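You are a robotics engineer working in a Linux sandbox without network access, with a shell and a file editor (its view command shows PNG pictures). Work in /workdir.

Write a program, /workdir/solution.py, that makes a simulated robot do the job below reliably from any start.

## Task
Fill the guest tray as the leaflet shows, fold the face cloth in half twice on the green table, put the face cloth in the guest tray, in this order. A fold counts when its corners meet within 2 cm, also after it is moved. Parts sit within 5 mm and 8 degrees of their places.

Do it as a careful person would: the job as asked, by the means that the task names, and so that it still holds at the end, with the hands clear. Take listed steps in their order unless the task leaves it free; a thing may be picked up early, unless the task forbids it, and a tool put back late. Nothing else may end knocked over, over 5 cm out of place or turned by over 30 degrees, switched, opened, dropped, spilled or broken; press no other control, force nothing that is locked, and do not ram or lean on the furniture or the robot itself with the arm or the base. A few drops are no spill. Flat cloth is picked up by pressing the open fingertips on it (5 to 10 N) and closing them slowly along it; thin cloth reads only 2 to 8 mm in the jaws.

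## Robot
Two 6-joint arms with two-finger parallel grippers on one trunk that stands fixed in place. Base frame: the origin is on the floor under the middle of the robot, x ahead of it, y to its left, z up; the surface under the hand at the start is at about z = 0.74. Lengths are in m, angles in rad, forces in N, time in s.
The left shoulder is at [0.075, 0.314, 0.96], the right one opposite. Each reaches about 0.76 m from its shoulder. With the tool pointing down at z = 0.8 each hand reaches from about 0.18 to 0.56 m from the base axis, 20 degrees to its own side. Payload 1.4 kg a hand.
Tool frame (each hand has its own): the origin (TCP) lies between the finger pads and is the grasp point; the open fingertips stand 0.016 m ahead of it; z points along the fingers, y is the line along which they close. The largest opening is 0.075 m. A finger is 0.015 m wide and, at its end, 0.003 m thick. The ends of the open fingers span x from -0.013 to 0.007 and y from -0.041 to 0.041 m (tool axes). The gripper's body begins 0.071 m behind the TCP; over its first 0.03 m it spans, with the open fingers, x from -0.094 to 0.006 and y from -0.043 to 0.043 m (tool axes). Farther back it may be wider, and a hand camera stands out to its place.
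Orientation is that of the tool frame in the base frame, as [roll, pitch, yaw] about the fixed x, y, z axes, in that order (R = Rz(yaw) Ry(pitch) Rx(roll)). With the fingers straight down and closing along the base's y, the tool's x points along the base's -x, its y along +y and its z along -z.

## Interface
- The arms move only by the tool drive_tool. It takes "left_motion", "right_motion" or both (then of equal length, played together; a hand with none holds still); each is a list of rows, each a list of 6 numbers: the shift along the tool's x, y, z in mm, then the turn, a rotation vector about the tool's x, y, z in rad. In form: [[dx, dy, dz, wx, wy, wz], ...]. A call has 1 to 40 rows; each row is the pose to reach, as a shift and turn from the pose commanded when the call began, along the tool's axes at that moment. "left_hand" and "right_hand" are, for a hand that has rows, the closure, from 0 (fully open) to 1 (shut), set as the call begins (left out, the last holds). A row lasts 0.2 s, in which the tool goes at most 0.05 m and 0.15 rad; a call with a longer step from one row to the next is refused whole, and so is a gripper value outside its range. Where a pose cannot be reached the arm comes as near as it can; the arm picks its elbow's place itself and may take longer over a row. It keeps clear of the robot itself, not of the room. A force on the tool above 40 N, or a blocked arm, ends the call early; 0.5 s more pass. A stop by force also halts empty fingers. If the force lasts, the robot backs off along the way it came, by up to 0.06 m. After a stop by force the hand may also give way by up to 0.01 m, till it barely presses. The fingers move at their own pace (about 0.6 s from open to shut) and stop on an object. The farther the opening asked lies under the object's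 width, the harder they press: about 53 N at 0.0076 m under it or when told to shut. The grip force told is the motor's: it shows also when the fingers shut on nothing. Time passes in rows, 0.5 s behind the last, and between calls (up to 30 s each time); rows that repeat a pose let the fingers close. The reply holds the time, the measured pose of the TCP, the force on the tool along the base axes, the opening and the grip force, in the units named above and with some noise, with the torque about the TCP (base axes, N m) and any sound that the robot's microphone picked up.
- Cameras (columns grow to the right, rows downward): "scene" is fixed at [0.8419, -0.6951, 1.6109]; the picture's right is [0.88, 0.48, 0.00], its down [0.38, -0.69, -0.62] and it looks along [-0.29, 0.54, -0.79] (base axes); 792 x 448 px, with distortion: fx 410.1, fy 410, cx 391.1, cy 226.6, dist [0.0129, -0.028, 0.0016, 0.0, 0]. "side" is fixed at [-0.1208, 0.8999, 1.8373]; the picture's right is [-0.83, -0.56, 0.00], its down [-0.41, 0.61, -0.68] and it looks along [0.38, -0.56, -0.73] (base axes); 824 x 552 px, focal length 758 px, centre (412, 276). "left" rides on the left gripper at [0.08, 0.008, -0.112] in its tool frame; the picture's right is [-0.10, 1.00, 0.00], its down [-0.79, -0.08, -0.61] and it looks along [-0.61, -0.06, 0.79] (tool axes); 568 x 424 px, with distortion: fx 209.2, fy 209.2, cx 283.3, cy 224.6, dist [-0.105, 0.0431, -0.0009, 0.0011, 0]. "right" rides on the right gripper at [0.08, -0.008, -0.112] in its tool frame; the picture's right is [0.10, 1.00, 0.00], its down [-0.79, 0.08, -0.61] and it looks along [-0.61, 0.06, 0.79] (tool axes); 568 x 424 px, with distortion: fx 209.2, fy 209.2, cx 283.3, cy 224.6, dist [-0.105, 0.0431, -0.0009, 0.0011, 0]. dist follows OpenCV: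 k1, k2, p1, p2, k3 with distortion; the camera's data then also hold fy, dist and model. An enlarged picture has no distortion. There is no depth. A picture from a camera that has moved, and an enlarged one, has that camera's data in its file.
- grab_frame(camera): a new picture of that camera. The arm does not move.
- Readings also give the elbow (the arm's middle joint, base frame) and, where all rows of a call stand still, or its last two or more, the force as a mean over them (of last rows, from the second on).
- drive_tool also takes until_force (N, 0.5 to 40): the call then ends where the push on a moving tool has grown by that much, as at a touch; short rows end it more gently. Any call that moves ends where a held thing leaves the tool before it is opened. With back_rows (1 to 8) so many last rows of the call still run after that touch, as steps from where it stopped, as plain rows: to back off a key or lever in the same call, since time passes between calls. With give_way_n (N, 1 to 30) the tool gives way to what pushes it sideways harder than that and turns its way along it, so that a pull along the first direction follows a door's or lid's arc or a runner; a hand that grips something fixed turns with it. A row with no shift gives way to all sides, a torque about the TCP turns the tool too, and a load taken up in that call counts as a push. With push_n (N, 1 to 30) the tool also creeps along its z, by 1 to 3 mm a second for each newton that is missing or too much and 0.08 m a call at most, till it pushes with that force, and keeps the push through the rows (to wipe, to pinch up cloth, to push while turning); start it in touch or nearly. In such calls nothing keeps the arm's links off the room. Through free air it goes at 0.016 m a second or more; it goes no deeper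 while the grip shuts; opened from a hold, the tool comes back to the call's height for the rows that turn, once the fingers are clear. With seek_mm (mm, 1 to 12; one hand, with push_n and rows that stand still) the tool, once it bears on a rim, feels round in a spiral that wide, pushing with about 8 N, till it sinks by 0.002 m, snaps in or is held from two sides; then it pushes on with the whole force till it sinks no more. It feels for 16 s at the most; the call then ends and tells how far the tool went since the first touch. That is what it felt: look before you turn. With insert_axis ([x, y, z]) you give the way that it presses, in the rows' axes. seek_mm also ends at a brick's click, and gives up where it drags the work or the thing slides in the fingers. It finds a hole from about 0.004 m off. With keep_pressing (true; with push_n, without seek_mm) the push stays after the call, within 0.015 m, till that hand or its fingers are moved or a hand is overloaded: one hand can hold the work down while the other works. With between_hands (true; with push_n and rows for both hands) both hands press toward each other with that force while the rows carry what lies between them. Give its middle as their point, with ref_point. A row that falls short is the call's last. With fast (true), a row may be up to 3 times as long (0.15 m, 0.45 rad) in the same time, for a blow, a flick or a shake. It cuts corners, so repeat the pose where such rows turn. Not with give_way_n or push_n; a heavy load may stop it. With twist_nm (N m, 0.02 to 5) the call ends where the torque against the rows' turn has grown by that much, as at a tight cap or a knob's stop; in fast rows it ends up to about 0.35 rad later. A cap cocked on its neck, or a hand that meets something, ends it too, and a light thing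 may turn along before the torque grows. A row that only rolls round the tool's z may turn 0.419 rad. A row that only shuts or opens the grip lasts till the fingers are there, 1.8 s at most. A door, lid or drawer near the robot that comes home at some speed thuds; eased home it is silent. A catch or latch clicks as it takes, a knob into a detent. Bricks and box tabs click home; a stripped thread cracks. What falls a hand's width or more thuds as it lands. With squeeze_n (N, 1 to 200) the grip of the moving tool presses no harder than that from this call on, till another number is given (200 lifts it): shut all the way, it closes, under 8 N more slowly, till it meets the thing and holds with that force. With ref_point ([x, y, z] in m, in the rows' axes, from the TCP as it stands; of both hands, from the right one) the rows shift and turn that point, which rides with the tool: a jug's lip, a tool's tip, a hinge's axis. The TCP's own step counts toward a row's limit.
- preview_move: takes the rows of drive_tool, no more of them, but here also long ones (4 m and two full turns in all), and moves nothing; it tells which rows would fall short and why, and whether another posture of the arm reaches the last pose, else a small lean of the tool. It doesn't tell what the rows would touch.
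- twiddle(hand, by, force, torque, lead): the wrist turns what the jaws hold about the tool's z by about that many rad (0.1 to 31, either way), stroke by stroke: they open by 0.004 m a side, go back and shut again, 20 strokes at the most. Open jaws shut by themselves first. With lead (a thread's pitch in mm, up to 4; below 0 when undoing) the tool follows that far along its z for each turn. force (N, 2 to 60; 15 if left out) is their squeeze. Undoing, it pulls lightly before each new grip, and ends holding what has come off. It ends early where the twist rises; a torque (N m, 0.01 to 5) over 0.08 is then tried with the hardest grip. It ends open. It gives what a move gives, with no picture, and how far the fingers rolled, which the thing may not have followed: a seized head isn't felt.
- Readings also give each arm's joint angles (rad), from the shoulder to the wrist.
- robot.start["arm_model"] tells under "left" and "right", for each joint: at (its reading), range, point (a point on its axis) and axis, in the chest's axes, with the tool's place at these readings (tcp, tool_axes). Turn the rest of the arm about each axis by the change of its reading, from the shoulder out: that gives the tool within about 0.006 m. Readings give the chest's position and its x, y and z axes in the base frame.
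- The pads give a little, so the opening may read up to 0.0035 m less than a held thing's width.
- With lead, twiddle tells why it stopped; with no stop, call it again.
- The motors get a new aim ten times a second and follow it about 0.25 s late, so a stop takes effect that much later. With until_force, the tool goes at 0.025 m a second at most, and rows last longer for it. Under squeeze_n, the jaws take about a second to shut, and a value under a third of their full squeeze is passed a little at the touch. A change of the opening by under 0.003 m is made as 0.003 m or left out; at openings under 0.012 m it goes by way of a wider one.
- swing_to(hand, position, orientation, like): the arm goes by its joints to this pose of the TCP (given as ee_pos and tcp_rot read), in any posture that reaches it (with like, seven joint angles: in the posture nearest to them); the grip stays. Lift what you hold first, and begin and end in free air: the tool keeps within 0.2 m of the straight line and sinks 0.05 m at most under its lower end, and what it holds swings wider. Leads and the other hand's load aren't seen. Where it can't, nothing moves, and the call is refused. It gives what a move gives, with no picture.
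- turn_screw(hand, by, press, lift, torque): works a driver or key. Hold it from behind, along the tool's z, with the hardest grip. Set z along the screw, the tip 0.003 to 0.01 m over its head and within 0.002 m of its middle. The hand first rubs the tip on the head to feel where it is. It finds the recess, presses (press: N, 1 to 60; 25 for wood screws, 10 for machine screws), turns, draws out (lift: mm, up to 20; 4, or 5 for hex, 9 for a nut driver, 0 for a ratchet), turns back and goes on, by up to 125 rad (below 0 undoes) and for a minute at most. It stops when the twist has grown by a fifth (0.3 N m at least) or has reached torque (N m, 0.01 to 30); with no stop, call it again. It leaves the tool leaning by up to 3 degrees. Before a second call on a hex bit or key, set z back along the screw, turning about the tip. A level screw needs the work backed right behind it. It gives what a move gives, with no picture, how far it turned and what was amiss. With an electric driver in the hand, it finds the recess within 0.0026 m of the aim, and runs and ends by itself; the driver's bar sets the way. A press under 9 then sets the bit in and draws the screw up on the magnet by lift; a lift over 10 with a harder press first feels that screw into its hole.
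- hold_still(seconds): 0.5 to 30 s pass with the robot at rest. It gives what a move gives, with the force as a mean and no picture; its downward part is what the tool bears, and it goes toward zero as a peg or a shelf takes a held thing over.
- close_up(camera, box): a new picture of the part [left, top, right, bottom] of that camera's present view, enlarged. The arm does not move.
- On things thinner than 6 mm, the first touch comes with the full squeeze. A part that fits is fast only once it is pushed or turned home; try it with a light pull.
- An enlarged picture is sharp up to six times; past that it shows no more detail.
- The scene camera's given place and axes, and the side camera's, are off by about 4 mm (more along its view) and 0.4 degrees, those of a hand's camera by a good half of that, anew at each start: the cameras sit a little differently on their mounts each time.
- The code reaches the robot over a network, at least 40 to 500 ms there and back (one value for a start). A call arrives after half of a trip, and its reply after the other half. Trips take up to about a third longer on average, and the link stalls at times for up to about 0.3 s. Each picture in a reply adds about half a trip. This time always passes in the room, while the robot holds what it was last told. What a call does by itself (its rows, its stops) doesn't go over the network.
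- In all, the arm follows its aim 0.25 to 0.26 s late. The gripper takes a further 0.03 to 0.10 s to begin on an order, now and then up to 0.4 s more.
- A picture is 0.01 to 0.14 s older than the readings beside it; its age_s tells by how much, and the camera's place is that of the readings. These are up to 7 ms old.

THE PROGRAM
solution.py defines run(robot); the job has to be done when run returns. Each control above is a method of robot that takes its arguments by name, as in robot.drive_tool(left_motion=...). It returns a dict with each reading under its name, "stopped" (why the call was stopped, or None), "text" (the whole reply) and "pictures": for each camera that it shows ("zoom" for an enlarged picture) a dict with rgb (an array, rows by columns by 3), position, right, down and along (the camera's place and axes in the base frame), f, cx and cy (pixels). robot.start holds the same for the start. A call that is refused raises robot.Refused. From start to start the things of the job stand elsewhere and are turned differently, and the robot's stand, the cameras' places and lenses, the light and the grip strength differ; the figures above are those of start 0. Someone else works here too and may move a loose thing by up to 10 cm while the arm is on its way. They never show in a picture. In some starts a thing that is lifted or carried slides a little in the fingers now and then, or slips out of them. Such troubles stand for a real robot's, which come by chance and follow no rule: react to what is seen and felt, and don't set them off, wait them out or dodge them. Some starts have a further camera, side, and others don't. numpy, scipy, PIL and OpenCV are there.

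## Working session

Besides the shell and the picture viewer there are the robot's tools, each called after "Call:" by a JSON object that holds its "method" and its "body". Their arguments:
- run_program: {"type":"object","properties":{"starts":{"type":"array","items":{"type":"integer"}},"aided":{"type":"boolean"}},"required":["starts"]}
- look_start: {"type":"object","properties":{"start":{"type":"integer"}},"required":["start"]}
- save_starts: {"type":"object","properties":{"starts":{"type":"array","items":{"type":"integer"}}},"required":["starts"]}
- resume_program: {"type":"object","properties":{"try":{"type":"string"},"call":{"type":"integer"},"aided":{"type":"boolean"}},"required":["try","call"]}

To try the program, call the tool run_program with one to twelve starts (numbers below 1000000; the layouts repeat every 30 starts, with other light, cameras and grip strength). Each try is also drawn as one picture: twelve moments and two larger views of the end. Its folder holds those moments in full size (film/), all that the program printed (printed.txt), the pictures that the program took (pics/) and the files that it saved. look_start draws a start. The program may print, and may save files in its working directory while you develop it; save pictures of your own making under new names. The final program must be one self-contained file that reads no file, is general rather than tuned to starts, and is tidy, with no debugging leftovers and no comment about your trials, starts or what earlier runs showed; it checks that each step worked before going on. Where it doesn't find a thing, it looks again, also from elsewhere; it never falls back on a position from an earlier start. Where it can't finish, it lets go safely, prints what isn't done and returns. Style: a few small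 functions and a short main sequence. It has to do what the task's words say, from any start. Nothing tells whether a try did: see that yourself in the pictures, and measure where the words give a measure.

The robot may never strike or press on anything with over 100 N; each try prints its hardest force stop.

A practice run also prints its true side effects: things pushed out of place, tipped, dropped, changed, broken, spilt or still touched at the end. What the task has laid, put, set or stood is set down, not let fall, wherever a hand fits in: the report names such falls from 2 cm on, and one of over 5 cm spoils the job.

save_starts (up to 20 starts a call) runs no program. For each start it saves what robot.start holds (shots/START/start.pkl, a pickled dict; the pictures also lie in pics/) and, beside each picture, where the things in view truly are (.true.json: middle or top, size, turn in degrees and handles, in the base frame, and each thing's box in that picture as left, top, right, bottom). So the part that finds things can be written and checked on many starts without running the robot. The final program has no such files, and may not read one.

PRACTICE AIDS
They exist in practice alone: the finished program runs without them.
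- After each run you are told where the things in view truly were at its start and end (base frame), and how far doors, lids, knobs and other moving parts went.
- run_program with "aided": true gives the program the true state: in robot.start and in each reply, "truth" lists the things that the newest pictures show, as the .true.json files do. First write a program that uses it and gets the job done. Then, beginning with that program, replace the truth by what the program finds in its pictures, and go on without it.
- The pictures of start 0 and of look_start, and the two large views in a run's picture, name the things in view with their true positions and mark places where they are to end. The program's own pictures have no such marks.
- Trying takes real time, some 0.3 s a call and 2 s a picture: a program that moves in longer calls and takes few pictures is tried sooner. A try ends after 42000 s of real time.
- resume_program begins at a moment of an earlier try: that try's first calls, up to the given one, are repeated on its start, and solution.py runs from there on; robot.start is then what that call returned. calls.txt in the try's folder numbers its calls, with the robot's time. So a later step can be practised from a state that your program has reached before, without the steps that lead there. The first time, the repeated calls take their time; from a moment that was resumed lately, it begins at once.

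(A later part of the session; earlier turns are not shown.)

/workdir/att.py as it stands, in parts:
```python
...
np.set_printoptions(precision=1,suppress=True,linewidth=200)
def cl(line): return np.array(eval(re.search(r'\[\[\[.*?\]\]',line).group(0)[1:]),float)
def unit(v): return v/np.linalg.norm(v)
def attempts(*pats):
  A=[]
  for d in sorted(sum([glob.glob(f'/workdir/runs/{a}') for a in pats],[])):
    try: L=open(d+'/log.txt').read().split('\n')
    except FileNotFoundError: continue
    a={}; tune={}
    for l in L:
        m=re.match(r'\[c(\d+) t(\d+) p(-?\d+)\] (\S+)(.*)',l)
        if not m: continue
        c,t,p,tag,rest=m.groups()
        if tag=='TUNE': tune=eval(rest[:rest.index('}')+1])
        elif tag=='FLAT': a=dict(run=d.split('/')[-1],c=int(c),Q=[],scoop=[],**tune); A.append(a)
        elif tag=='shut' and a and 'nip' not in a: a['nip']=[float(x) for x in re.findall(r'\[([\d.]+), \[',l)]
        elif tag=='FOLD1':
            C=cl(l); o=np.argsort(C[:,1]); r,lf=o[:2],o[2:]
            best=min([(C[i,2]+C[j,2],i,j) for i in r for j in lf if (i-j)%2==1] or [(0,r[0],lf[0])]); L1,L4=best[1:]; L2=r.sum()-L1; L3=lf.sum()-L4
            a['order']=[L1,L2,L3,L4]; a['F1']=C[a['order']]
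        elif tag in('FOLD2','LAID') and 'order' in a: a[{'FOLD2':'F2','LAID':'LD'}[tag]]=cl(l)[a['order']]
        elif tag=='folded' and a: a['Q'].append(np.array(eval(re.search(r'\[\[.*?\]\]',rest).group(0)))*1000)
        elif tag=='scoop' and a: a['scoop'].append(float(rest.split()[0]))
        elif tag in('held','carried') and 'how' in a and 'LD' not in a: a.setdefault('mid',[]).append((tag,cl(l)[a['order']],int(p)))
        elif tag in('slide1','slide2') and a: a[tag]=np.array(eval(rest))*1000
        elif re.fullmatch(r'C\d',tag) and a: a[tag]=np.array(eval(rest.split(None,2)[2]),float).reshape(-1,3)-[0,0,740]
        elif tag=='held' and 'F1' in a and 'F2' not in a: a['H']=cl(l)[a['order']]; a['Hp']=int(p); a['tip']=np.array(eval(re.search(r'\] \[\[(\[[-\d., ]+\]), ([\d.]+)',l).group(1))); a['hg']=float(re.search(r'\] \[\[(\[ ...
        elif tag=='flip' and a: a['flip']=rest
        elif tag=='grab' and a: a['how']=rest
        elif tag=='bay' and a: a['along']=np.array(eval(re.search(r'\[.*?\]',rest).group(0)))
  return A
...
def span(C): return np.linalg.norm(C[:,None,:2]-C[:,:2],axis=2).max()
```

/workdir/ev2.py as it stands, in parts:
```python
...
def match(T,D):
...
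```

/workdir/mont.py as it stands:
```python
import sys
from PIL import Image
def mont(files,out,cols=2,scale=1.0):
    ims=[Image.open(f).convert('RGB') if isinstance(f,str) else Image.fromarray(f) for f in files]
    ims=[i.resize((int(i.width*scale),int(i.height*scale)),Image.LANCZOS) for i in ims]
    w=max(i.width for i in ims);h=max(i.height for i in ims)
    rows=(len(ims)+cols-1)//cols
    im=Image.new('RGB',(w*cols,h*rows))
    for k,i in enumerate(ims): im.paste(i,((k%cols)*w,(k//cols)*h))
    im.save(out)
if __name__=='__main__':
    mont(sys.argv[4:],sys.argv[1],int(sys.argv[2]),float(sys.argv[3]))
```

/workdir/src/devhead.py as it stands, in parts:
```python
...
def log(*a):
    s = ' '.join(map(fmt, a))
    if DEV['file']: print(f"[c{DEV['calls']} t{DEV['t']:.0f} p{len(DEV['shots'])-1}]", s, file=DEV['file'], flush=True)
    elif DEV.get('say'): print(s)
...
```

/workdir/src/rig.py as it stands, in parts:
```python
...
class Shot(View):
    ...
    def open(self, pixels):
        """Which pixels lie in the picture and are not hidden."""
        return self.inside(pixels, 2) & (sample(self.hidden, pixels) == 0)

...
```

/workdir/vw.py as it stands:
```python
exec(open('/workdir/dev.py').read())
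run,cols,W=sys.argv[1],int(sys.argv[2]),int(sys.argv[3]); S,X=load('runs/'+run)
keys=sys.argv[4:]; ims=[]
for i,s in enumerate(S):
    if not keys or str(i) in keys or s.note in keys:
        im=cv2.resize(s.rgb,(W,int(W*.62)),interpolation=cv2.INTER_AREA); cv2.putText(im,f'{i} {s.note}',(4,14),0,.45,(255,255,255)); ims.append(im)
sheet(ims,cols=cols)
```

Call:
{"method": "run_program", "body": {"starts": [30,31,33,35,37,42,43,46], "aided": true}}

```text
start 30: the program ran to its end; ended at 3984 s after 1809 calls; force stops 1, the hardest at 40 N; side effects: none; picture: runs/066_start30/film.png
truly, at the start (base frame, m): guest tray middle [0.494, -0.181, 0.753], turned 104.0 degrees; round soap dish middle [0.315, 0.438, 0.751], turned 122.0 degrees; round honey soap middle [0.547, 0.342, 0.754], turned -68.0 degrees; hand salve pot middle [0.645, 0.225, 0.761], turned -125.0 degrees; votive candle middle [0.38, 0.326, 0.765], turned -129.0 degrees; lip balm tube middle [0.373, 0.241, 0.773], turned -109.0 degrees; face cloth middle [0.483, 0.064, 0.763], its own corners [[0.505, 0.058, 0.743], [0.509, -0.043, 0.747], [0.458, 0.081, 0.798], [0.541, 0.178, 0.743]], 24% lying open; green table top [0.61, 0.05, 0.74], turned -90.0 degrees; guest tray top [0.545, -0.169, 0.746], turned 104.0 degrees
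truly, at the end (base frame, m): guest tray middle [0.493, -0.182, 0.753], turned 104.0 degrees; round soap dish middle [0.409, -0.264, 0.757], turned -38.0 degrees; round honey soap middle [0.408, -0.263, 0.766], turned 162.0 degrees; hand salve pot middle [0.369, -0.193, 0.767], turned -156.0 degrees; votive candle middle [0.396, -0.128, 0.771], turned 170.0 degrees; lip balm tube middle [0.424, -0.19, 0.779], turned -179.0 degrees; face cloth middle [0.364, 0.165, 0.747], its own corners [[0.281, 0.295, 0.76], [0.281, 0.307, 0.743], [0.314, 0.016, 0.743], [0.313, 0.015, 0.749]], 51% lying open; green table top [0.61, 0.05, 0.74], turned -90.0 degrees; guest tray top [0.544, -0.17, 0.746], turned 104.0 degrees

start 31: the program ran to its end; ended at 3934 s after 2049 calls; force stops 1, the hardest at 40 N; side effects: none; picture: runs/066_start31/film.png
truly, at the start (base frame, m): guest tray middle [0.424, -0.289, 0.753], turned -80.0 degrees; round soap dish middle [0.579, 0.086, 0.751], turned -13.0 degrees; round honey soap middle [0.298, 0.025, 0.754], turned -94.0 degrees; hand salve pot middle [0.536, 0.176, 0.761], turned 9.0 degrees; votive candle middle [0.723, 0.288, 0.765], turned -126.0 degrees; lip balm tube middle [0.294, 0.165, 0.773], turned -80.0 degrees; face cloth middle [0.439, 0.009, 0.761], its own corners [[0.457, 0.0, 0.743], [0.485, -0.09, 0.751], [0.476, -0.089, 0.771], [0.479, 0.144, 0.743]], 26% lying open; green table top [0.56, -0.05, 0.74], turned -90.0 degrees; guest tray top [0.373, -0.298, 0.746], turned -80.0 degrees
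truly, at the end (base frame, m): guest tray middle [0.388, -0.23, 0.753], turned -113.0 degrees; round soap dish middle [0.504, -0.213, 0.757], turned -106.0 degrees; round honey soap middle [0.505, -0.213, 0.766], turned -135.0 degrees; hand salve pot middle [0.496, -0.296, 0.767], turned -86.0 degrees; votive candle middle [0.435, -0.33, 0.771], turned 131.0 degrees; lip balm tube middle [0.448, -0.264, 0.779], turned 157.0 degrees; face cloth middle [0.37, 0.169, 0.747], its own corners [[0.306, 0.021, 0.753], [0.31, 0.027, 0.746], [0.32, 0.317, 0.743], [0.293, 0.303, 0.753]], 51% lying open; green table top [0.56, -0.05, 0.74], turned -90.0 degrees; guest tray top [0.34, -0.21, 0.746], turned -113.0 degrees

start 33: the program ran to its end; ended at 4236 s after 2080 calls; force stops 0; side effects: none; picture: runs/066_start33/film.png
truly, at the start (base frame, m): guest tray middle [0.475, -0.27, 0.753], turned 176.0 degrees; round soap dish middle [0.513, 0.249, 0.751], turned -104.0 degrees; round honey soap middle [0.409, 0.286, 0.754], turned -87.0 degrees; hand salve pot middle [0.323, 0.177, 0.761], turned -53.0 degrees; votive candle middle [0.33, 0.036, 0.765], turned 67.0 degrees; lip balm tube middle [0.404, 0.182, 0.773], turned -85.0 degrees; face cloth middle [0.453, 0.048, 0.758], its own corners [[0.495, 0.029, 0.743], [0.515, -0.065, 0.747], [0.402, 0.035, 0.743], [0.483, 0.17, 0.743]], 31% lying open; green table top [0.61, -0.05, 0.74], turned -90.0 degrees; guest tray top [0.478, -0.218, 0.746], turned 176.0 degrees
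truly, at the end (base frame, m): guest tray middle [0.475, -0.27, 0.753], turned 176.0 degrees; round soap dish middle [0.527, -0.373, 0.757], turned 176.0 degrees; round honey soap middle [0.527, -0.373, 0.766], turned 72.0 degrees; hand salve pot middle [0.446, -0.392, 0.767], turned 177.0 degrees; votive candle middle [0.396, -0.346, 0.771], turned 5.0 degrees; lip balm tube middle [0.462, -0.338, 0.779], turned 110.0 degrees; face cloth middle [0.383, 0.086, 0.757], its own corners [[0.296, 0.074, 0.757], [0.304, 0.037, 0.759], [0.295, 0.082, 0.743], [0.297, 0.074, 0.746]], 26% lying open; green table top [0.61, -0.05, 0.74], turned -90.0 degrees; guest tray top [0.478, -0.218, 0.746], turned 176.0 degrees

start 35: the program ran to its end; ended at 6 s after 5 calls; force stops 0; side effects: none; picture: runs/066_start35/film.png
truly, at the start (base frame, m): guest tray middle [0.514, -0.254, 0.753], turned 116.0 degrees; round soap dish middle [0.642, 0.275, 0.751], turned 13.0 degrees; round honey soap middle [0.39, 0.206, 0.754], turned 178.0 degrees; hand salve pot middle [0.595, 0.081, 0.761], turned 59.0 degrees; votive candle middle [0.495, 0.369, 0.765], turned -48.0 degrees; lip balm tube middle [0.553, 0.281, 0.773], turned -115.0 degrees; face cloth middle [0.489, 0.059, 0.761], its own corners [[0.507, 0.05, 0.743], [0.535, -0.04, 0.751], [0.526, -0.039, 0.771], [0.529, 0.194, 0.743]], 26% lying open; green table top [0.61, 0.0, 0.74], turned -90.0 degrees; guest tray top [0.561, -0.231, 0.746], turned 116.0 degrees
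truly, at the end (base frame, m): guest tray middle [0.514, -0.254, 0.753], turned 116.0 degrees; round soap dish middle [0.642, 0.275, 0.751], turned 13.0 degrees; round honey soap middle [0.39, 0.206, 0.754], turned 178.0 degrees; hand salve pot middle [0.595, 0.081, 0.761], turned 59.0 degrees; votive candle middle [0.495, 0.369, 0.765], turned -48.0 degrees; lip balm tube middle [0.553, 0.281, 0.773], turned -115.0 degrees; face cloth middle [0.489, 0.059, 0.761], its own corners [[0.507, 0.05, 0.743], [0.535, -0.04, 0.751], [0.526, -0.039, 0.771], [0.529, 0.194, 0.743]], 26% lying open; green table top [0.61, 0.0, 0.74], turned -90.0 degrees; guest tray top [0.561, -0.231, 0.746], turned 116.0 degrees
, close = find_tray(rig, wide)
                  ~~~~~~~~~^^^^^^^^^^^
  File "solution.py", line 783, in find_tray
    raise Trouble("the tray is not found")
<run_path>.Trouble: the tray is not found

start 37: the program ran to its end; ended at 189 s after 115 calls; force stops 0; side effects: none; picture: runs/066_start37/film.png
truly, at the start (base frame, m): guest tray middle [0.494, -0.202, 0.753], turned -70.0 degrees; round soap dish middle [0.515, 0.358, 0.751], turned 13.0 degrees; round honey soap middle [0.33, 0.288, 0.754], turned -59.0 degrees; hand salve pot middle [0.596, 0.236, 0.761], turned 71.0 degrees; votive candle middle [0.444, 0.223, 0.765], turned 167.0 degrees; lip balm tube middle [0.38, 0.367, 0.773], turned -87.0 degrees; face cloth middle [0.545, 0.084, 0.763], its own corners [[0.569, 0.08, 0.743], [0.575, -0.022, 0.749], [0.522, 0.102, 0.8], [0.602, 0.194, 0.743]], 23% lying open; green table top [0.61, 0.05, 0.74], turned -90.0 degrees; guest tray top [0.445, -0.22, 0.746], turned -70.0 degrees
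truly, at the end (base frame, m): guest tray middle [0.494, -0.202, 0.753], turned -70.0 degrees; round soap dish middle [0.38, 0.079, 0.751], turned -40.0 degrees; round honey soap middle [0.33, 0.288, 0.754], turned -59.0 degrees; hand salve pot middle [0.596, 0.236, 0.761], turned 71.0 degrees; votive candle middle [0.444, 0.223, 0.765], turned 167.0 degrees; lip balm tube middle [0.38, 0.367, 0.773], turned -87.0 degrees; face cloth middle [0.545, 0.084, 0.763], its own corners [[0.569, 0.08, 0.743], [0.575, -0.022, 0.749], [0.522, 0.102, 0.8], [0.602, 0.194, 0.743]], 23% lying open; green table top [0.61, 0.05, 0.74], turned -90.0 degrees; guest tray top [0.445, -0.22, 0.746], turned -70.0 degrees; guest tray leaflet middle [0.811, 0.074, 0.873], turned -94.0 degrees
gap})
    ~~~~~~~~~~~~~~^^^^^^^^^^^^^^^^^^^^^^^^^^^^^^^^^^^^^^^^^^^^^^^^
  File "solution.py", line 364, in play
    raise Trouble("the move was cut short")
<run_path>.Trouble: the move was cut short

start 42: the program ran to its end; ended at 4263 s after 1878 calls; force stops 0; side effects: none; picture: runs/066_start42/film.png
truly, at the start (base frame, m): guest tray middle [0.458, -0.21, 0.753], turned -108.0 degrees; round soap dish middle [0.592, 0.041, 0.751], turned -169.0 degrees; round honey soap middle [0.29, 0.229, 0.754], turned 106.0 degrees; hand salve pot middle [0.421, 0.357, 0.761], turned -130.0 degrees; votive candle middle [0.539, 0.161, 0.765], turned 44.0 degrees; lip balm tube middle [0.353, 0.166, 0.773], turned -68.0 degrees; face cloth middle [0.406, 0.071, 0.763], its own corners [[0.429, 0.065, 0.743], [0.439, -0.035, 0.75], [0.384, 0.092, 0.8], [0.441, 0.21, 0.745]], 24% lying open; green table top [0.56, 0.0, 0.74], turned -90.0 degrees; guest tray top [0.409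, -0.194, 0.746], turned -108.0 degrees
truly, at the end (base frame, m): guest tray middle [0.458, -0.21, 0.753], turned -108.0 degrees; round soap dish middle [0.574, -0.182, 0.757], turned 161.0 degrees; round honey soap middle [0.574, -0.184, 0.766], turned -174.0 degrees; hand salve pot middle [0.57, -0.267, 0.767], turned 120.0 degrees; votive candle middle [0.514, -0.307, 0.771], turned 25.0 degrees; lip balm tube middle [0.522, -0.239, 0.779], turned -139.0 degrees; face cloth middle [0.386, 0.087, 0.754], its own corners [[0.325, 0.014, 0.758], [0.33, 0.009, 0.76], [0.316, 0.018, 0.772], [0.352, 0.041, 0.742]], 26% lying open; green table top [0.56, 0.0, 0.74], turned -90.0 degrees; guest tray top [0.409, -0.194, 0.746], turned -108.0 degrees

start 43: the program ran to its end; ended at 3754 s after 1929 calls; force stops 0; side effects: none; picture: runs/066_start43/film.png
truly, at the start (base frame, m): guest tray middle [0.478, -0.291, 0.753], turned -80.0 degrees; round soap dish middle [0.348, 0.241, 0.751], turned 28.0 degrees; round honey soap middle [0.665, 0.1, 0.754], turned -138.0 degrees; hand salve pot middle [0.494, 0.353, 0.761], turned -152.0 degrees; votive candle middle [0.577, 0.186, 0.765], turned 168.0 degrees; lip balm tube middle [0.361, 0.309, 0.773], turned -119.0 degrees; face cloth middle [0.441, 0.026, 0.763], its own corners [[0.457, 0.019, 0.743], [0.491, -0.07, 0.755], [0.408, 0.023, 0.797], [0.467, 0.171, 0.744]], 23% lying open; green table top [0.61, 0.0, 0.74], turned -90.0 degrees; guest tray top [0.426, -0.3, 0.746], turned -80.0 degrees
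truly, at the end (base frame, m): guest tray middle [0.48, -0.291, 0.753], turned -81.0 degrees; round soap dish middle [0.57, -0.216, 0.757], turned 152.0 degrees; round honey soap middle [0.571, -0.215, 0.766], turned -56.0 degrees; hand salve pot middle [0.606, -0.291, 0.767], turned 108.0 degrees; votive candle middle [0.574, -0.351, 0.771], turned -94.0 degrees; lip balm tube middle [0.549, -0.287, 0.779], turned 159.0 degrees; face cloth middle [0.387, 0.078, 0.756], its own corners [[0.334, 0.014, 0.743], [0.305, 0.029, 0.752], [0.311, 0.012, 0.743], [0.33, 0.003, 0.743]], 25% lying open; green table top [0.61, 0.0, 0.74], turned -90.0 degrees; guest tray top [0.428, -0.299, 0.746], turned -81.0 degrees

start 46: the program ran to its end; ended at 327 s after 144 calls; force stops 0; side effects: none; picture: runs/066_start46/film.png
truly, at the start (base frame, m): guest tray middle [0.478, -0.208, 0.753], turned 82.0 degrees; round soap dish middle [0.439, 0.436, 0.751], turned -68.0 degrees; round honey soap middle [0.334, 0.409, 0.754], turned -167.0 degrees; hand salve pot middle [0.349, 0.279, 0.761], turned 153.0 degrees; votive candle middle [0.316, 0.193, 0.765], turned 31.0 degrees; lip balm tube middle [0.453, 0.272, 0.773], turned -128.0 degrees; face cloth middle [0.493, 0.15, 0.764], its own corners [[0.509, 0.153, 0.743], [0.565, 0.076, 0.751], [0.559, 0.056, 0.748], [0.471, 0.295, 0.752]], 24% lying open; green table top [0.56, 0.05, 0.74], turned -90.0 degrees; guest tray top [0.53, -0.215, 0.746], turned 82.0 degrees
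truly, at the end (base frame, m): guest tray middle [0.478, -0.208, 0.753], turned 82.0 degrees; round soap dish middle [0.372, -0.254, 0.757], turned -149.0 degrees; round honey soap middle [0.374, -0.255, 0.766], turned 64.0 degrees; hand salve pot middle [0.315, 0.04, 0.76], turned 25.0 degrees; votive candle middle [0.316, 0.193, 0.765], turned 31.0 degrees; lip balm tube middle [0.453, 0.272, 0.773], turned -128.0 degrees; face cloth middle [0.493, 0.15, 0.764], its own corners [[0.509, 0.153, 0.743], [0.565, 0.076, 0.751], [0.559, 0.056, 0.748], [0.471, 0.295, 0.752]], 24% lying open; green table top [0.56, 0.05, 0.74], turned -90.0 degrees; guest tray top [0.53, -0.215, 0.746], turned 82.0 degrees; guest tray leaflet middle [0.78, 0.077, 0.873], turned -93.0 degrees
gap})
    ~~~~~~~~~~~~~~^^^^^^^^^^^^^^^^^^^^^^^^^^^^^^^^^^^^^^^^^^^^^^^^
  File "solution.py", line 364, in play
    raise Trouble("the move was cut short")
<run_path>.Trouble: the move was cut short
```

```bash
cd /workdir; sed -n 84,134p src/things.py; head -c 600 runs/066_start35/log.txt; for s in 37 46; do grep -E "TROUBLE|STOPPED|relay|pick|stood|refused" runs/066_start$s/log.txt | cut -c1-250; grep -A14 Traceback runs/066_start$s/log.txt | grep "File" | awk '{print $NF}' | xargs; done
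```

```text
def find_oblong(shot, evidence, size, z, turns):
    """The place of an oblong that has the evidence inside it and not around it."""
    step = 0.005
    grid = np.stack(np.meshgrid(np.arange(0, 1.2, step), np.arange(-0.75, 0.75, step), indexing="ij"), -1)
    pixels = shot.project(at_level(grid, z))
    votes = ((evidence(shot.colours(pixels)) - 0.4) * shot.open(pixels)).astype(np.float32)
    span = np.arange(-int(0.6 * np.hypot(*size) / step), int(0.6 * np.hypot(*size) / step) + 1) * step
    best = []
    for angle in turns:
        local = np.stack(np.meshgrid(span, span, indexing="ij"), -1) @ turn(2, angle)[:2, :2]
        out = box_distance(local, -size / 2, size / 2)
        score = cv2.filter2D(votes, -1, (-np.sign(out) * (np.abs(out + 0.01) < 0.035)).astype(np.float32),
                             borderType=cv2.BORDER_CONSTANT)
        best.append((score.max(), *grid.reshape(-1, 2)[score.argmax()], angle))
    return max(best)[1:]


def find_table(shot):
    table = Table(find_oblong(shot, is_table, Table.size, TABLE_Z, np.radians(np.arange(-20, 21, 4))))
    if refine([shot], [table], [table.place], (12, 6, 3)) < 0.15:
        raise Trouble("the table is not found")
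    return table


def find_leaflet(shots, table):
    """The place where the sheet covers the table and has table or floor around it."""
    places = block((-0.05, -0.3, -0.07), (0.3, 0.3, 0.07), 0.01) * [1, 1, 3] + table.place.value
    middle = Leaflet.sheet.mean(0)
    score = 0
    for shot in shots:
        c = shot.colours()
        ground = np.maximum(is_table(c * [1.3, 1.3, 1]), ramp(c[..., 0], 0.5, 0.7)).astype(np.float32)
        for grow, sign in ((0.94, -1), (1.06, 1)):
            x, y, z = (middle + grow * (along_loop(Leaflet.sheet, 0.03)[0] - middle)).T
            cos, sin = np.cos(places[:, 2:]), np.sin(places[:, 2:])
            pixels = shot.project(np.stack([places[:, :1] + cos * x - sin * y, places[:, 1:2] + sin * x + cos * y,
                                            TABLE_Z + z + 0 * cos], -1))
            score = score + sign * np.sum((sample(ground, pixels) - 0.5) * shot.open(pixels), 1)
    return Leaflet(places[score.argmax()])


def find_tray(rig, shot):
    """The tray's place from a wide shot; an enlarged one tells which end has the pockets."""
    x, y, angle = find_oblong(shot, is_wood, Tray.size, TABLE_Z + 0.015, np.radians(np.arange(0, 180, 3)))
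    trays = [Tray((x, y, angle + flip)) for flip in (0, np.pi)]
    close = rig.look(shot.arm, trays[0].world(1.15 * Tray.corners))
    shares = [refine([close], [tray], [tray.place], (20, 10, 5, 3)) for tray in trays]
    log("tray shares", shares)
    if max(shares) < 0.4:
        raise Trouble("the tray is not found")
    return trays[np.argmax(shares)], close
[c5 t5 p1] tray shares [0.2971, 0.36]
[c5 t5 p1] Traceback (most recent call last):
  File "solution.py", line 2497, in run
    table,tray,leaflet,shots=survey(rig)
                             ~~~~~~^^^^^
  File "solution.py", line 979, in survey
    tray, close = find_tray(rig, wide)
                  ~~~~~~~~~^^^^^^^^^^^
  File "solution.py", line 783, in find_tray
    raise Trouble("the tray is not found")
<run_path>.Trouble: the tray is not found

[c5 t5 p-1] real time 6 cpu 1 MB 125
[c62 t75 p20] pick dish left -1.9549 -1.9499
[c69 t99 p21] relay -1.3468 [0.3784, 0.005, 0.7655]
[c72 t107 p22] stood [-4.5876, -4.8914, -0.232]
[c74 t110 p22] pick dish right -1.0975 -1.9499
[c79 t128 p23] TROUBLE the dish is not in the fingers
[c97 t158 p30] pick dish right -1.1002 -1.951
[c103 t175 p31] STOPPED stopped in row 5 (right hand): the held thing left the tool; the commanded pose is now the measured one []
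[c105 t176 p31] TROUBLE the load has slipped
[c113 t188 p33] STOPPED None [left hand out of reach, approached as far as the arm can: row 6 (row 6: the arm would meet the other arm; short by 0.023 m and 0.052 rad)]
    pick(scene, arm, part, pose)
  File "solution.py", line 1371, in pick
stow move_on pick follow play run fill_tray stow look_round travel
[c62 t107 p20] pick dish left -1.2524 -1.2485
[c67 t132 p21] relay -0.5962 [0.3202, -0.0001, 0.7658]
[c70 t143 p22] stood [-2.2159, -2.6871, -0.1237]
[c72 t147 p22] pick dish right -0.2517 -1.2485
[c89 t186 p26] pick soap left -1.4812 -1.4787
[c95 t205 p27] relay -0.6628 [0.3186, 0.0017, 0.7676]
[c98 t214 p28] stood [-2.8062, -1.3927, -0.9627]
[c100 t217 p28] pick soap right -0.4812 -1.4787
[c117 t257 p32] pick pot left -1.1323 -1.1297
[c123 t276 p33] relay -0.2836 [0.3195, 0.0007, 0.7722]
[c126 t284 p34] stood [-0.9755, 0.1842, -0.7644]
[c128 t287 p34] pick pot right -0.1323 -1.1297
[c134 t308 p35] STOPPED stopped in row 5 (right hand): the held thing left the tool; the commanded pose is now the measured one []
[c136 t310 p35] TROUBLE the load has slipped
[c142 t325 p37] STOPPED None [left hand out of reach, approached as far as the arm can: row 10 (row 10: the arm would meet the other arm; short by 0.028 m and 0.07 rad)]
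[c143 t325 p37] take_over refused it found no way there; nothing moved
    pick(scene, arm, part, pose)
  File "solution.py", line 1371, in pick
stow move_on pick follow play run fill_tray stow look_round travel
```

```bash
cd /workdir && ls runs/066_start35/pics; ls shots | wc -l; cat dev.py
```

```text
000_left.json
000_left.png
000_right.json
000_right.png
000_scene.json
000_scene.png
000_side.json
000_side.png
004_scene.json
004_scene.png
005_zoom.json
005_zoom.png
40
import pickle,glob,json,sys,time
for f in open('/workdir/src/ORDER').read().split(): exec(compile(open(f'/workdir/src/{f}.py').read(),f'/workdir/src/{f}.py','exec'))
exec(open('/workdir/src/devhead.py').read())
sys.path.insert(0,'/workdir')
from mont import mont
np.set_printoptions(precision=4,suppress=True,linewidth=200)
def joints(o,side): return np.delete(np.array(o[side+'_joint angles']),2)
def truth(s):
    T={}
    for k in (s%30,s%30+30):
      for f in glob.glob(f'/workdir/shots/{k}/pics/*.true.json'):
        for t in json.load(open(f))['things']:
            n=t['name'].split()[-1]
            if 'cheese' in t['name']: continue
            if n=='tray' and 'top' in t: n='bay'
            T[{'tube':'balm'}.get(n,n)]=dict(t,c=np.array(t.get('centre',t.get('top'))))
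    return T
class FakeRobot:
    class Refused(Exception): pass
    def __init__(s,k): s.start=pickle.load(open(f'/workdir/shots/{k}/start.pkl','rb'))
    def swing_to(s,**k): return s.start
    def grab_frame(s,camera): return s.start
    def close_up(s,camera,box): return dict(pictures=dict(zoom=s.start['pictures'][camera]))
def load(run):
    """shots of a run as Shot objects with frozen poses"""
    D=pickle.load(open(f'{run}/shots.pkl','rb')); out=[]
    for d in D['shots']:
        s=Shot.__new__(Shot); s.__dict__.update(d); s.rgb=cv2.imdecode(d['rgb'],1); s.hidden=cv2.imdecode(d['hidden'],0)
        s.size=np.array(s.rgb.shape[1::-1]); s.arm=None; s.given=(s.position,s.axes); s.error=Unknown(np.zeros(6),[0.0007]*3+[0.0025]*3); s.unknowns=[s.error]
        s.screen=Leaflet(D['extra']['leaflet']); out.append(s)
    return out,D['extra']
def ready(s):
    s.smooth=cv2.GaussianBlur(s.rgb.astype(np.float32),(0,0),0.8); return s
def dots(im,shot,P,col,r=0):
    for u in shot.project(P).reshape(-1,2):
        if shot.inside(u): cv2.circle(im,(int(round(u[0])),int(round(u[1]))),r,col,-1)
def overlay(shot,bodies,hid=True):
    im=shot.rgb.copy()
    if hid: im[cv2.morphologyEx(shot.hidden,cv2.MORPH_GRADIENT,np.ones((2,2)))>0]=(255,0,255)
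    for b in bodies:
        o,R=b.pose()
        if hasattr(b,'outlines'):
            for P,_,_ in b.outlines((shot.position-o)@R): dots(im,shot,P@R.T+o,(0,255,255))
        else: dots(im,shot,b.corners(),(0,0,255),2)
    return im
def show(p,u,Z=300):
    m=Match(u,p,3); r=.04*u.scale(p.middle()); c=u.project(p.middle()); k=Z/2/r
    im=cv2.warpAffine(u.rgb,np.array([[k,0,Z/2-k*c[0]],[0,k,Z/2-k*c[1]]]),(Z,Z),flags=cv2.INTER_CUBIC)
    for Q,_,_ in p.outlines(p.local(u.position)):
        for v in (u.project(p.world(Q))-c)*k+Z/2: cv2.circle(im,tuple(v.round().astype(int)),1,(255,0,255),-1)
    for v in (m.pixels-c)*k+Z/2: cv2.circle(im,tuple(v.round().astype(int)),1,(0,255,255),-1)
    return im
def sheet(ims,name='v/s.png',cols=6):
    ims=list(ims); ims+=[ims[0]*0]*(-len(ims)%cols)
    cv2.imwrite(name,np.vstack([np.hstack(ims[i:i+cols]) for i in range(0,len(ims),cols)])[:,:,::-1])

def true_scene(s):
    rig=Rig(FakeRobot(s)); T=truth(s)
    for a in rig.arms: a.parked=a.goal=a.q=parking_posture(rig,a); a.parked_bulk=a.bulk(a.parked)
    T.setdefault('leaflet',dict(c=T['table']['c']+[.23,-.1,0],yaw=-90))
    yaw=lambda n:np.radians(T[n]['yaw'])
    sc=Scene(rig,Table([*T['table']['c'][:2],0]),Tray([*T['tray']['c'][:2],yaw('tray')]),Leaflet([*T['leaflet']['c'][:2],(yaw('leaflet')+np.pi/4)%(np.pi/2)-np.pi/4])); rig.screen=sc.leaflet
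    for p in sc.parts: p.put(at_level(T[p.name]['c'],TABLE_Z),np.eye(3))
    h=sc.heap=Heap.__new__(Heap); C=np.array(T['cloth']['corners']+T['cloth']['own_corners'])[:,:2].astype(np.float32); H=cv2.convexHull(C)
    h.cells=np.array([[*g[:2],z] for g in sc.spots(.01) for d in [cv2.pointPolygonTest(H,tuple(g[:2]),True)+.015] if d>0 for z in np.arange(.744,min(T['cloth']['top_z'],.76+d),.01)]); h.tree=cKDTree(h.cells)
    return sc

class Kin:
    class Refused(Exception): pass
    def __init__(s,S): s.p={d['side']:d['sent'] for d in S['arms']}; s.g={k:.04 for k in s.p}; s.start=s.rep()
    def rep(s):
        o=dict(t=0,text='t:',stopped=None)
        for k,p in s.p.items(): o.update({k+'_joint angles':np.insert(inverse(k,*p),2,0),k+'_finger_gap':max(s.g[k],.004),k+'_wrist_force':[0,0,0]})
        DEV['last']=o; return o
    def drive_tool(s,**k):
        for a in s.p:
            if a+'_motion' in k: r=np.array(k[a+'_motion'][-1]); p,R=s.p[a]; s.p[a]=(p+R@r[:3]/1000,R@spin(r[3:]))
            if a+'_hand' in k: s.g[a]=.075*(1-k[a+'_hand'])
        return s.rep()
    def __getattr__(s,n): return lambda **k:s.rep()
def kscene(f):
    D=pickle.load(open('/workdir/runs/'+f,'rb')); sc=dev_load(Kin(D),D)
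    def read(reply):
        for a in sc.rig.arms: a.read(reply); a.q=a.goal.copy()
        return reply
    sc.rig.read=read; return sc
```

View /workdir/runs/066_start35/pics/005_zoom.png

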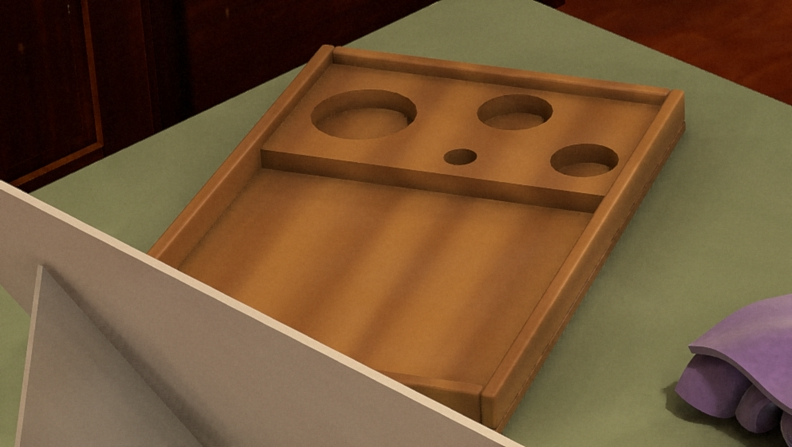

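Call:
{"method": "save_starts", "body": {"starts": [100,101,102,103,104,105,106,107,108,109,110,111,112,113,114,115,116,117,118,119]}}

```text
shots/100: start.pkl, pics/000_scene.true.json, pics/000_right.true.json, pics/000_left.true.json, pics/000_side.true.json
shots/101: start.pkl, pics/000_scene.true.json, pics/000_right.true.json, pics/000_left.true.json, pics/000_side.true.json
shots/102: start.pkl, pics/000_scene.true.json, pics/000_right.true.json, pics/000_left.true.json, pics/000_side.true.json
shots/103: start.pkl, pics/000_scene.true.json, pics/000_right.true.json, pics/000_left.true.json, pics/000_side.true.json
shots/104: start.pkl, pics/000_scene.true.json, pics/000_right.true.json, pics/000_left.true.json, pics/000_side.true.json
shots/105: start.pkl, pics/000_scene.true.json, pics/000_right.true.json, pics/000_left.true.json, pics/000_side.true.json
shots/106: start.pkl, pics/000_scene.true.json, pics/000_right.true.json, pics/000_left.true.json, pics/000_side.true.json
shots/107: start.pkl, pics/000_scene.true.json, pics/000_right.true.json, pics/000_left.true.json, pics/000_side.true.json
shots/108: start.pkl, pics/000_scene.true.json, pics/000_right.true.json, pics/000_left.true.json, pics/000_side.true.json
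shots/109: start.pkl, pics/000_scene.true.json, pics/000_right.true.json, pics/000_left.true.json, pics/000_side.true.json
shots/110: start.pkl, pics/000_scene.true.json, pics/000_right.true.json, pics/000_left.true.json, pics/000_side.true.json
shots/111: start.pkl, pics/000_scene.true.json, pics/000_right.true.json, pics/000_left.true.json, pics/000_side.true.json
shots/112: start.pkl, pics/000_scene.true.json, pics/000_right.true.json, pics/000_left.true.json, pics/000_side.true.json
shots/113: start.pkl, pics/000_scene.true.json, pics/000_right.true.json, pics/000_left.true.json, pics/000_side.true.json
shots/114: start.pkl, pics/000_scene.true.json, pics/000_right.true.json, pics/000_left.true.json, pics/000_side.true.json
shots/115: start.pkl, pics/000_scene.true.json, pics/000_right.true.json, pics/000_left.true.json, pics/000_side.true.json
shots/116: start.pkl, pics/000_scene.true.json, pics/000_right.true.json, pics/000_left.true.json, pics/000_side.true.json
shots/117: start.pkl, pics/000_scene.true.json, pics/000_right.true.json, pics/000_left.true.json, pics/000_side.true.json
shots/118: start.pkl, pics/000_scene.true.json, pics/000_right.true.json, pics/000_left.true.json, pics/000_side.true.json
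shots/119: start.pkl, pics/000_scene.true.json, pics/000_right.true.json, pics/000_left.true.json, pics/000_side.true.json
```

```bash
cd /workdir
cat > f9.py <<'E'
from att import *
import collections
def local(Q,C):
    i=np.linalg.norm(Q-C[:,:2].mean(0),axis=1).argmin(); Q=np.roll(Q,-i,0)
    x=unit(Q[2]-Q[3]); y=unit(Q[2]-Q[1]); x=unit(x+np.array([y[1],-y[0]])); y=np.array([-x[1],x[0]])
    return np.c_[(C[:,:2]-(Q[1]+Q[2])/2)@x,(C[:,:2]-(Q[2]+Q[3])/2)@y]
def quad(r): return np.array(eval(re.search(r'\[\[.*?\]\]',r).group(0)))*1000
R=collections.defaultdict(list)
for d in sorted(sum([glob.glob(f'runs/{a}') for a in sys.argv[1].split()],[])):
    cur=None
    for l in open(d+'/log.txt'):
        m=re.match(r'\[c(\d+) t(\d+) p(-?\d+)\] (\S+)(.*)',l)
        if not m: continue
        tag,rest=m[4],m[5]
        if tag=='FOLD1':
            C=cl(l); o=np.argsort(C[:,1]); r,lf=o[:2],o[2:]; n=0
            L1,L4=min([(C[i,2]+C[j,2],i,j) for i in r for j in lf if (i-j)%2==1] or [(0,r[0],lf[0])])[1:]; order=[L1,r.sum()-L1,lf.sum()-L4,L4]
        elif tag=='VAR': cur=dict(name=rest.split()[0],id=f'{d[14:]} c{m[1]} n{n}',Q0=quad(rest),C0=cl(l)[order],gap=0); n+=1; R[cur['name']].append(cur)
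        elif tag=='HANG': cur['gap']=float(rest.split()[0])*1000; cur['H']=cl(l)[order]
        elif cur and tag==cur['name']: cur['C1']=cl(l)[order]
        elif tag=='AFTER': cur['Q1']=quad(rest)
        elif tag=='IRON': R['V1+iron'].append(dict(cur,C1=cl(l)[order])); R['iron'].append(dict(cur,C0=cur['C1'],Q0=cur['Q1'],C1=cl(l)[order]))
for k,V in sorted(R.items()):
    D=[]; print('==',k,len(V))
    for a in V:
        if 'Q1' not in a: continue
        b,c=local(a['Q0'],a['C0']),local(a['Q1'],a['C1']); d=c-b; d-=d[2:].mean(0); D.append(d)
        if sys.argv[2:]: print(' ',a['id'],'g%.0f %.0f>%.0f'%(a['gap'],span(a['C0']),span(a['C1'])),str(np.r_[d[:2],[d[3]-d[2]]].round().astype(int).tolist()).replace(' ',''))
    print('  drift',sorted(round(span(d)) for d in D))
E
python3 f9.py '066_*' v
```

```text
== V1 7
  30 c342 n0 g13 25>21 [[4,-3],[4,-8],[1,4]]
  31 c655 n2 g12 35>29 [[9,-18],[5,-6],[0,5]]
  31 c1799 n0 g13 12>17 [[22,-14],[5,1],[-1,-5]]
  33 c1263 n1 g12 31>27 [[13,-31],[-1,6],[1,0]]
  42 c887 n0 g13 9>14 [[3,-3],[6,-9],[1,-4]]
  43 c518 n0 g14 15>24 [[11,-5],[14,-9],[12,-4]]
  43 c1435 n1 g13 16>18 [[-3,-2],[0,-2],[-1,-2]]
  drift [4, 10, 13, 22, 23, 27, 40]
== V1+iron 7
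  30 c342 n0 g13 25>21 [[5,-3],[5,-8],[-1,4]]
  31 c655 n2 g12 35>29 [[10,-18],[5,-7],[-1,4]]
  31 c1799 n0 g13 12>13 [[20,-10],[6,1],[-3,-5]]
  33 c1263 n1 g12 31>28 [[18,-29],[-3,3],[0,-5]]
  42 c887 n0 g13 9>16 [[4,-4],[5,-11],[-1,-3]]
  43 c518 n0 g14 15>24 [[11,-4],[14,-8],[13,-3]]
  43 c1435 n1 g13 16>17 [[-2,-2],[-1,-2],[-2,-2]]
  drift [4, 11, 13, 22, 22, 23, 39]
== V1t 7
  31 c429 n0 g13 12>17 [[14,-7],[14,-10],[2,-1]]
  33 c1040 n0 g13 15>57 [[60,11],[3,-4],[0,-4]]
  42 c378 n0 g13 12>58 [[46,18],[18,-2],[-5,3]]
  42 c1118 n0 g16 16>62 [[64,16],[9,-5],[-6,-4]]
  42 c1601 n0 g14 24>28 [[2,3],[0,-1],[-3,2]]
  43 c558 n1 g14 24>21 [[4,-2],[0,-1],[-3,0]]
  43 c953 n0 g13 17>18 [[6,-7],[7,-11],[1,-3]]
  drift [4, 6, 15, 19, 52, 62, 70]
== V2 7
  30 c1460 n0 g10 10>65 [[26,54],[-5,15],[-8,-1]]
  33 c777 n0 g14 17>16 [[8,8],[2,0],[3,0]]
  33 c1478 n0 g15 17>72 [[25,55],[0,19],[-2,3]]
  33 c1642 n0 g10 16>36 [[-4,25],[-1,14],[2,-10]]
  42 c927 n1 g10 16>66 [[16,60],[15,33],[-4,6]]
  43 c582 n2 g11 21>39 [[-9,30],[-5,32],[-6,6]]
  drift [12, 31, 36, 61, 62, 64]
== V4 5
  30 c382 n1 g9 21>117 [[121,14],[60,-8],[-2,-13]]
  31 c607 n0 g11 18>22 [[4,-3],[18,-9],[6,-3]]
  33 c1303 n2 g9 28>82 [[64,19],[78,-14],[10,-5]]
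  33 c2032 n0 g9 27>22 [[-2,-4],[5,-7],[-7,-1]]
  43 c1411 n0 g11 11>16 [[9,3],[15,-9],[-2,-5]]
  drift [11, 19, 23, 85, 124]
== V7 7
  30 c1008 n0 g9 17>124 [[33,99],[0,14],[7,-47]]
  31 c631 n1 g10 22>35 [[0,15],[-1,-4],[-8,1]]
  33 c2056 n1 g8 22>46 [[-18,26],[5,22],[6,-44]]
  42 c563 n0 g10 17>115 [[-19,99],[18,-8],[-7,2]]
  43 c977 n1 g10 18>82 [[74,-19],[9,-5],[0,1]]
  43 c1475 n2 g10 17>36 [[32,-13],[11,-11],[-7,2]]
  43 c1905 n0 g9 16>36 [[28,-2],[21,-10],[-7,1]]
  drift [18, 31, 38, 53, 76, 113, 126]
== V9 11
  30 c1682 n0 g10 21>34 [[13,32],[2,13],[22,-3]]
  31 c453 n1 g10 17>52 [[20,36],[-4,-2],[-5,5]]
  31 c898 n0 g11 12>81 [[62,49],[6,8],[-10,-9]]
  31 c1227 n0 g15 15>52 [[38,11],[26,-6],[-16,-18]]
  31 c1842 n1 g10 13>67 [[36,51],[25,8],[2,0]]
  33 c804 n1 g12 16>39 [[26,-6],[19,-21],[-20,-8]]
  33 c1236 n0 g17 14>31 [[2,19],[2,6],[-7,0]]
  42 c1625 n1 g10 28>100 [[42,81],[-13,21],[-1,-1]]
  42 c1851 n0 g13 13>43 [[38,22],[4,-5],[-3,5]]
  43 c1499 n3 g11 36>34 [[-16,33],[-5,8],[-17,-3]]
  drift [20, 36, 39, 40, 44, 45, 50, 63, 85, 92]
== iron 7
  30 c342 n0 g13 21>21 [[1,0],[1,0],[-2,0]]
  31 c655 n2 g12 29>29 [[1,0],[0,-1],[-1,-1]]
  31 c1799 n0 g13 17>13 [[-2,4],[1,0],[-2,0]]
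  33 c1263 n1 g12 27>28 [[5,2],[-2,-2],[-1,-5]]
  42 c887 n0 g13 14>16 [[1,-2],[-1,-1],[-2,1]]
  43 c518 n0 g14 24>24 [[0,0],[0,0],[0,1]]
  43 c1435 n1 g13 18>17 [[0,0],[0,0],[-1,0]]
  drift [1, 1, 1, 2, 3, 5, 8]
```

```bash
cd /workdir && cat >> f9.py <<'E'
if sys.argv[2:]==['h']:
    for k in sys.argv[0:0] or ('V1','V1t','V2'):
        for a in R[k]:
            if 'H' in a: print(k,a['id'],round(a['gap']),str((a['H']-[*a['H'][3,:2],0]).astype(int).tolist()).replace(' ',''),'before',str((a['C0']-a['C0'][3])[:3,:2].astype(int).tolist()).replace(' ',''))
E
python3 f9.py '066_*' h | grep before; python3 vw.py 066_start43 6 316 held V1 V1t V2 V4 V7 V9 FOLD2; grep -A22 "VAR V1 " runs/066_start43/log.txt | grep -E "scoop|press" | cut -c1-150
```

```text
V1 30 c342 n0 13 [[12,-31,189],[11,-30,205],[18,-28,213],[0,0,243]] before [[-12,3],[-6,-4],[9,-11]]
V1 31 c655 n2 12 [[7,-6,208],[40,-10,211],[21,-10,219],[0,0,226]] before [[4,21],[16,-12],[11,-2]]
V1 31 c1799 n0 13 [[33,-28,190],[21,-15,206],[11,-18,218],[0,0,242]] before [[-10,1],[-5,-2],[-2,-8]]
V1 33 c1263 n1 12 [[11,-12,203],[4,-18,205],[14,-24,208],[0,0,246]] before [[-3,16],[-2,0],[9,-13]]
V1 42 c887 n0 13 [[23,-36,197],[18,-31,211],[11,-35,221],[0,0,255]] before [[-3,-1],[2,-5],[-1,-9]]
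V1 43 c518 n0 14 [[16,-16,200],[5,-18,208],[-9,-24,220],[0,0,243]] before [[-11,10],[-13,2],[-12,-4]]
V1 43 c1435 n1 13 [[12,-13,198],[25,-13,207],[10,-14,211],[0,0,233]] before [[-1,2],[11,-9],[-4,-5]]
V1t 31 c429 n0 13 [[32,1,154],[15,-9,175],[6,-9,179],[0,0,193]] before [[-6,1],[-5,-5],[1,-9]]
V1t 33 c1040 n0 13 [[41,-13,153],[21,-15,172],[29,-10,185],[0,0,196]] before [[-5,-6],[-3,-6],[8,-13]]
V1t 42 c378 n0 13 [[34,20,154],[29,6,164],[24,-1,166],[0,0,183]] before [[5,3],[4,-2],[0,-8]]
V1t 42 c1118 n0 16 [[42,18,154],[29,-4,175],[30,-6,183],[0,0,202]] before [[-6,-5],[-4,-9],[0,-16]]
V1t 42 c1601 n0 14 [[31,2,149],[23,-7,171],[31,-7,182],[0,0,185]] before [[5,-5],[8,-7],[17,-17]]
V1t 43 c558 n1 14 [[12,3,161],[14,-5,164],[-7,-11,163],[0,0,193]] before [[-7,6],[-5,-6],[-24,-3]]
V1t 43 c953 n0 13 [[21,-10,147],[12,-12,165],[22,-7,178],[0,0,185]] before [[-4,-7],[-3,-8],[8,-15]]
V2 30 c1460 n0 10 [[39,51,70],[5,23,85],[9,14,91],[0,0,114]] before [[-2,-3],[-3,-3],[-2,-10]]
V2 33 c777 n0 14 [[6,35,82],[2,15,100],[4,13,108],[0,0,134]] before [[-5,-8],[-3,-12],[5,-16]]
V2 33 c1478 n0 15 [[31,59,76],[-3,33,89],[5,10,93],[0,0,118]] before [[-15,8],[-14,3],[-6,-7]]
V2 33 c1642 n0 10 [[21,30,80],[13,16,83],[1,0,88],[0,0,111]] before [[2,0],[2,-4],[5,-15]]
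V2 42 c927 n1 10 [[10,46,72],[14,16,72],[6,9,100],[0,0,121]] before [[2,-4],[8,-14],[1,-6]]
V2 43 c582 n2 11 [[-1,43,78],[1,29,86],[-16,8,100],[0,0,114]] before [[-1,4],[-4,-7],[-21,-1]]
[c523 t1002 p132] pressed [[[376.5595, 48.5621, 6.9851], [-2.1128, -0.8735, -0.2028], [2.0, 0.8, 10.0]]]
[c524 t1003 p132] scoop 56.1 [-3.2385, -7.3416, -0.6687] [2.4, -0.2, 5.5]
[c525 t1004 p132] scoop 40.6 [-3.9032, -11.681, -0.5977] [1.7, -0.1, 8.4]
[c526 t1006 p132] scoop 27.3 [-3.1866, -17.5592, -0.8174] [2.6, -2.4, 9.2]
[c527 t1007 p132] scoop 15.5 [2.8536, -10.6835, 1.6311] [1.1, -1.7, 4.0]
[c546 t1040 p137] pressed [[[340.8371, 91.2088, 8.6048], [-0.2334, 0.6145, 2.3853], [0.1, 1.2, 6.7]]]
[c563 t1067 p142] pressed [[[415.2892, 23.1534, 7.1391], [-0.7202, -0.1514, 0.3825], [-1.1, 0.1, 8.7]]]
[c564 t1068 p142] scoop 56.7 [-0.5159, -8.2397, 0.0006] [3.8, 1.0, 6.4]
[c565 t1069 p142] scoop 41.5 [-1.0503, -12.8172, 0.0223] [3.8, -0.9, 8.7]
[c1440 t2793 p351] pressed [[[383.7628, 31.464, 7.1559], [-1.8123, -0.7313, 0.0482], [-0.4, 0.4, 7.6]]]
[c1441 t2794 p351] scoop 56.7 [-0.7692, -9.1034, -0.2101] [2.9, 0.4, 6.8]
[c1442 t2796 p351] scoop 41.5 [-0.8256, -13.6296, -0.2241] [1.8, -0.5, 6.4]
[c1443 t2797 p351] scoop 26.7 [0.3546, -17.1266, -0.1189] [3.0, -2.3, 8.6]
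[c1444 t2798 p351] scoop 15.8 [3.1382, -11.1338, 0.9988] [2.2, -1.7, 4.4]
[c1463 t2831 p356] pressed [[[345.0323, 91.2332, 8.5766], [-0.759, 0.4046, 2.2015], [-0.3, 0.6, 7.0]]]
[c1480 t2858 p361] pressed [[[325.8142, 126.4622, 7.4544], [-2.0517, -1.5169, 1.5324], [0.4, -0.2, 10.1]]]
[c1481 t2860 p361] scoop 58.0 [-8.3504, 4.175, -0.1413] [-2.3, -4.4, 9.5]
[c1482 t2861 p361] scoop 39.7 [-11.2032, 8.5818, 0.7116] [-3.6, -2.5, 9.5]
```

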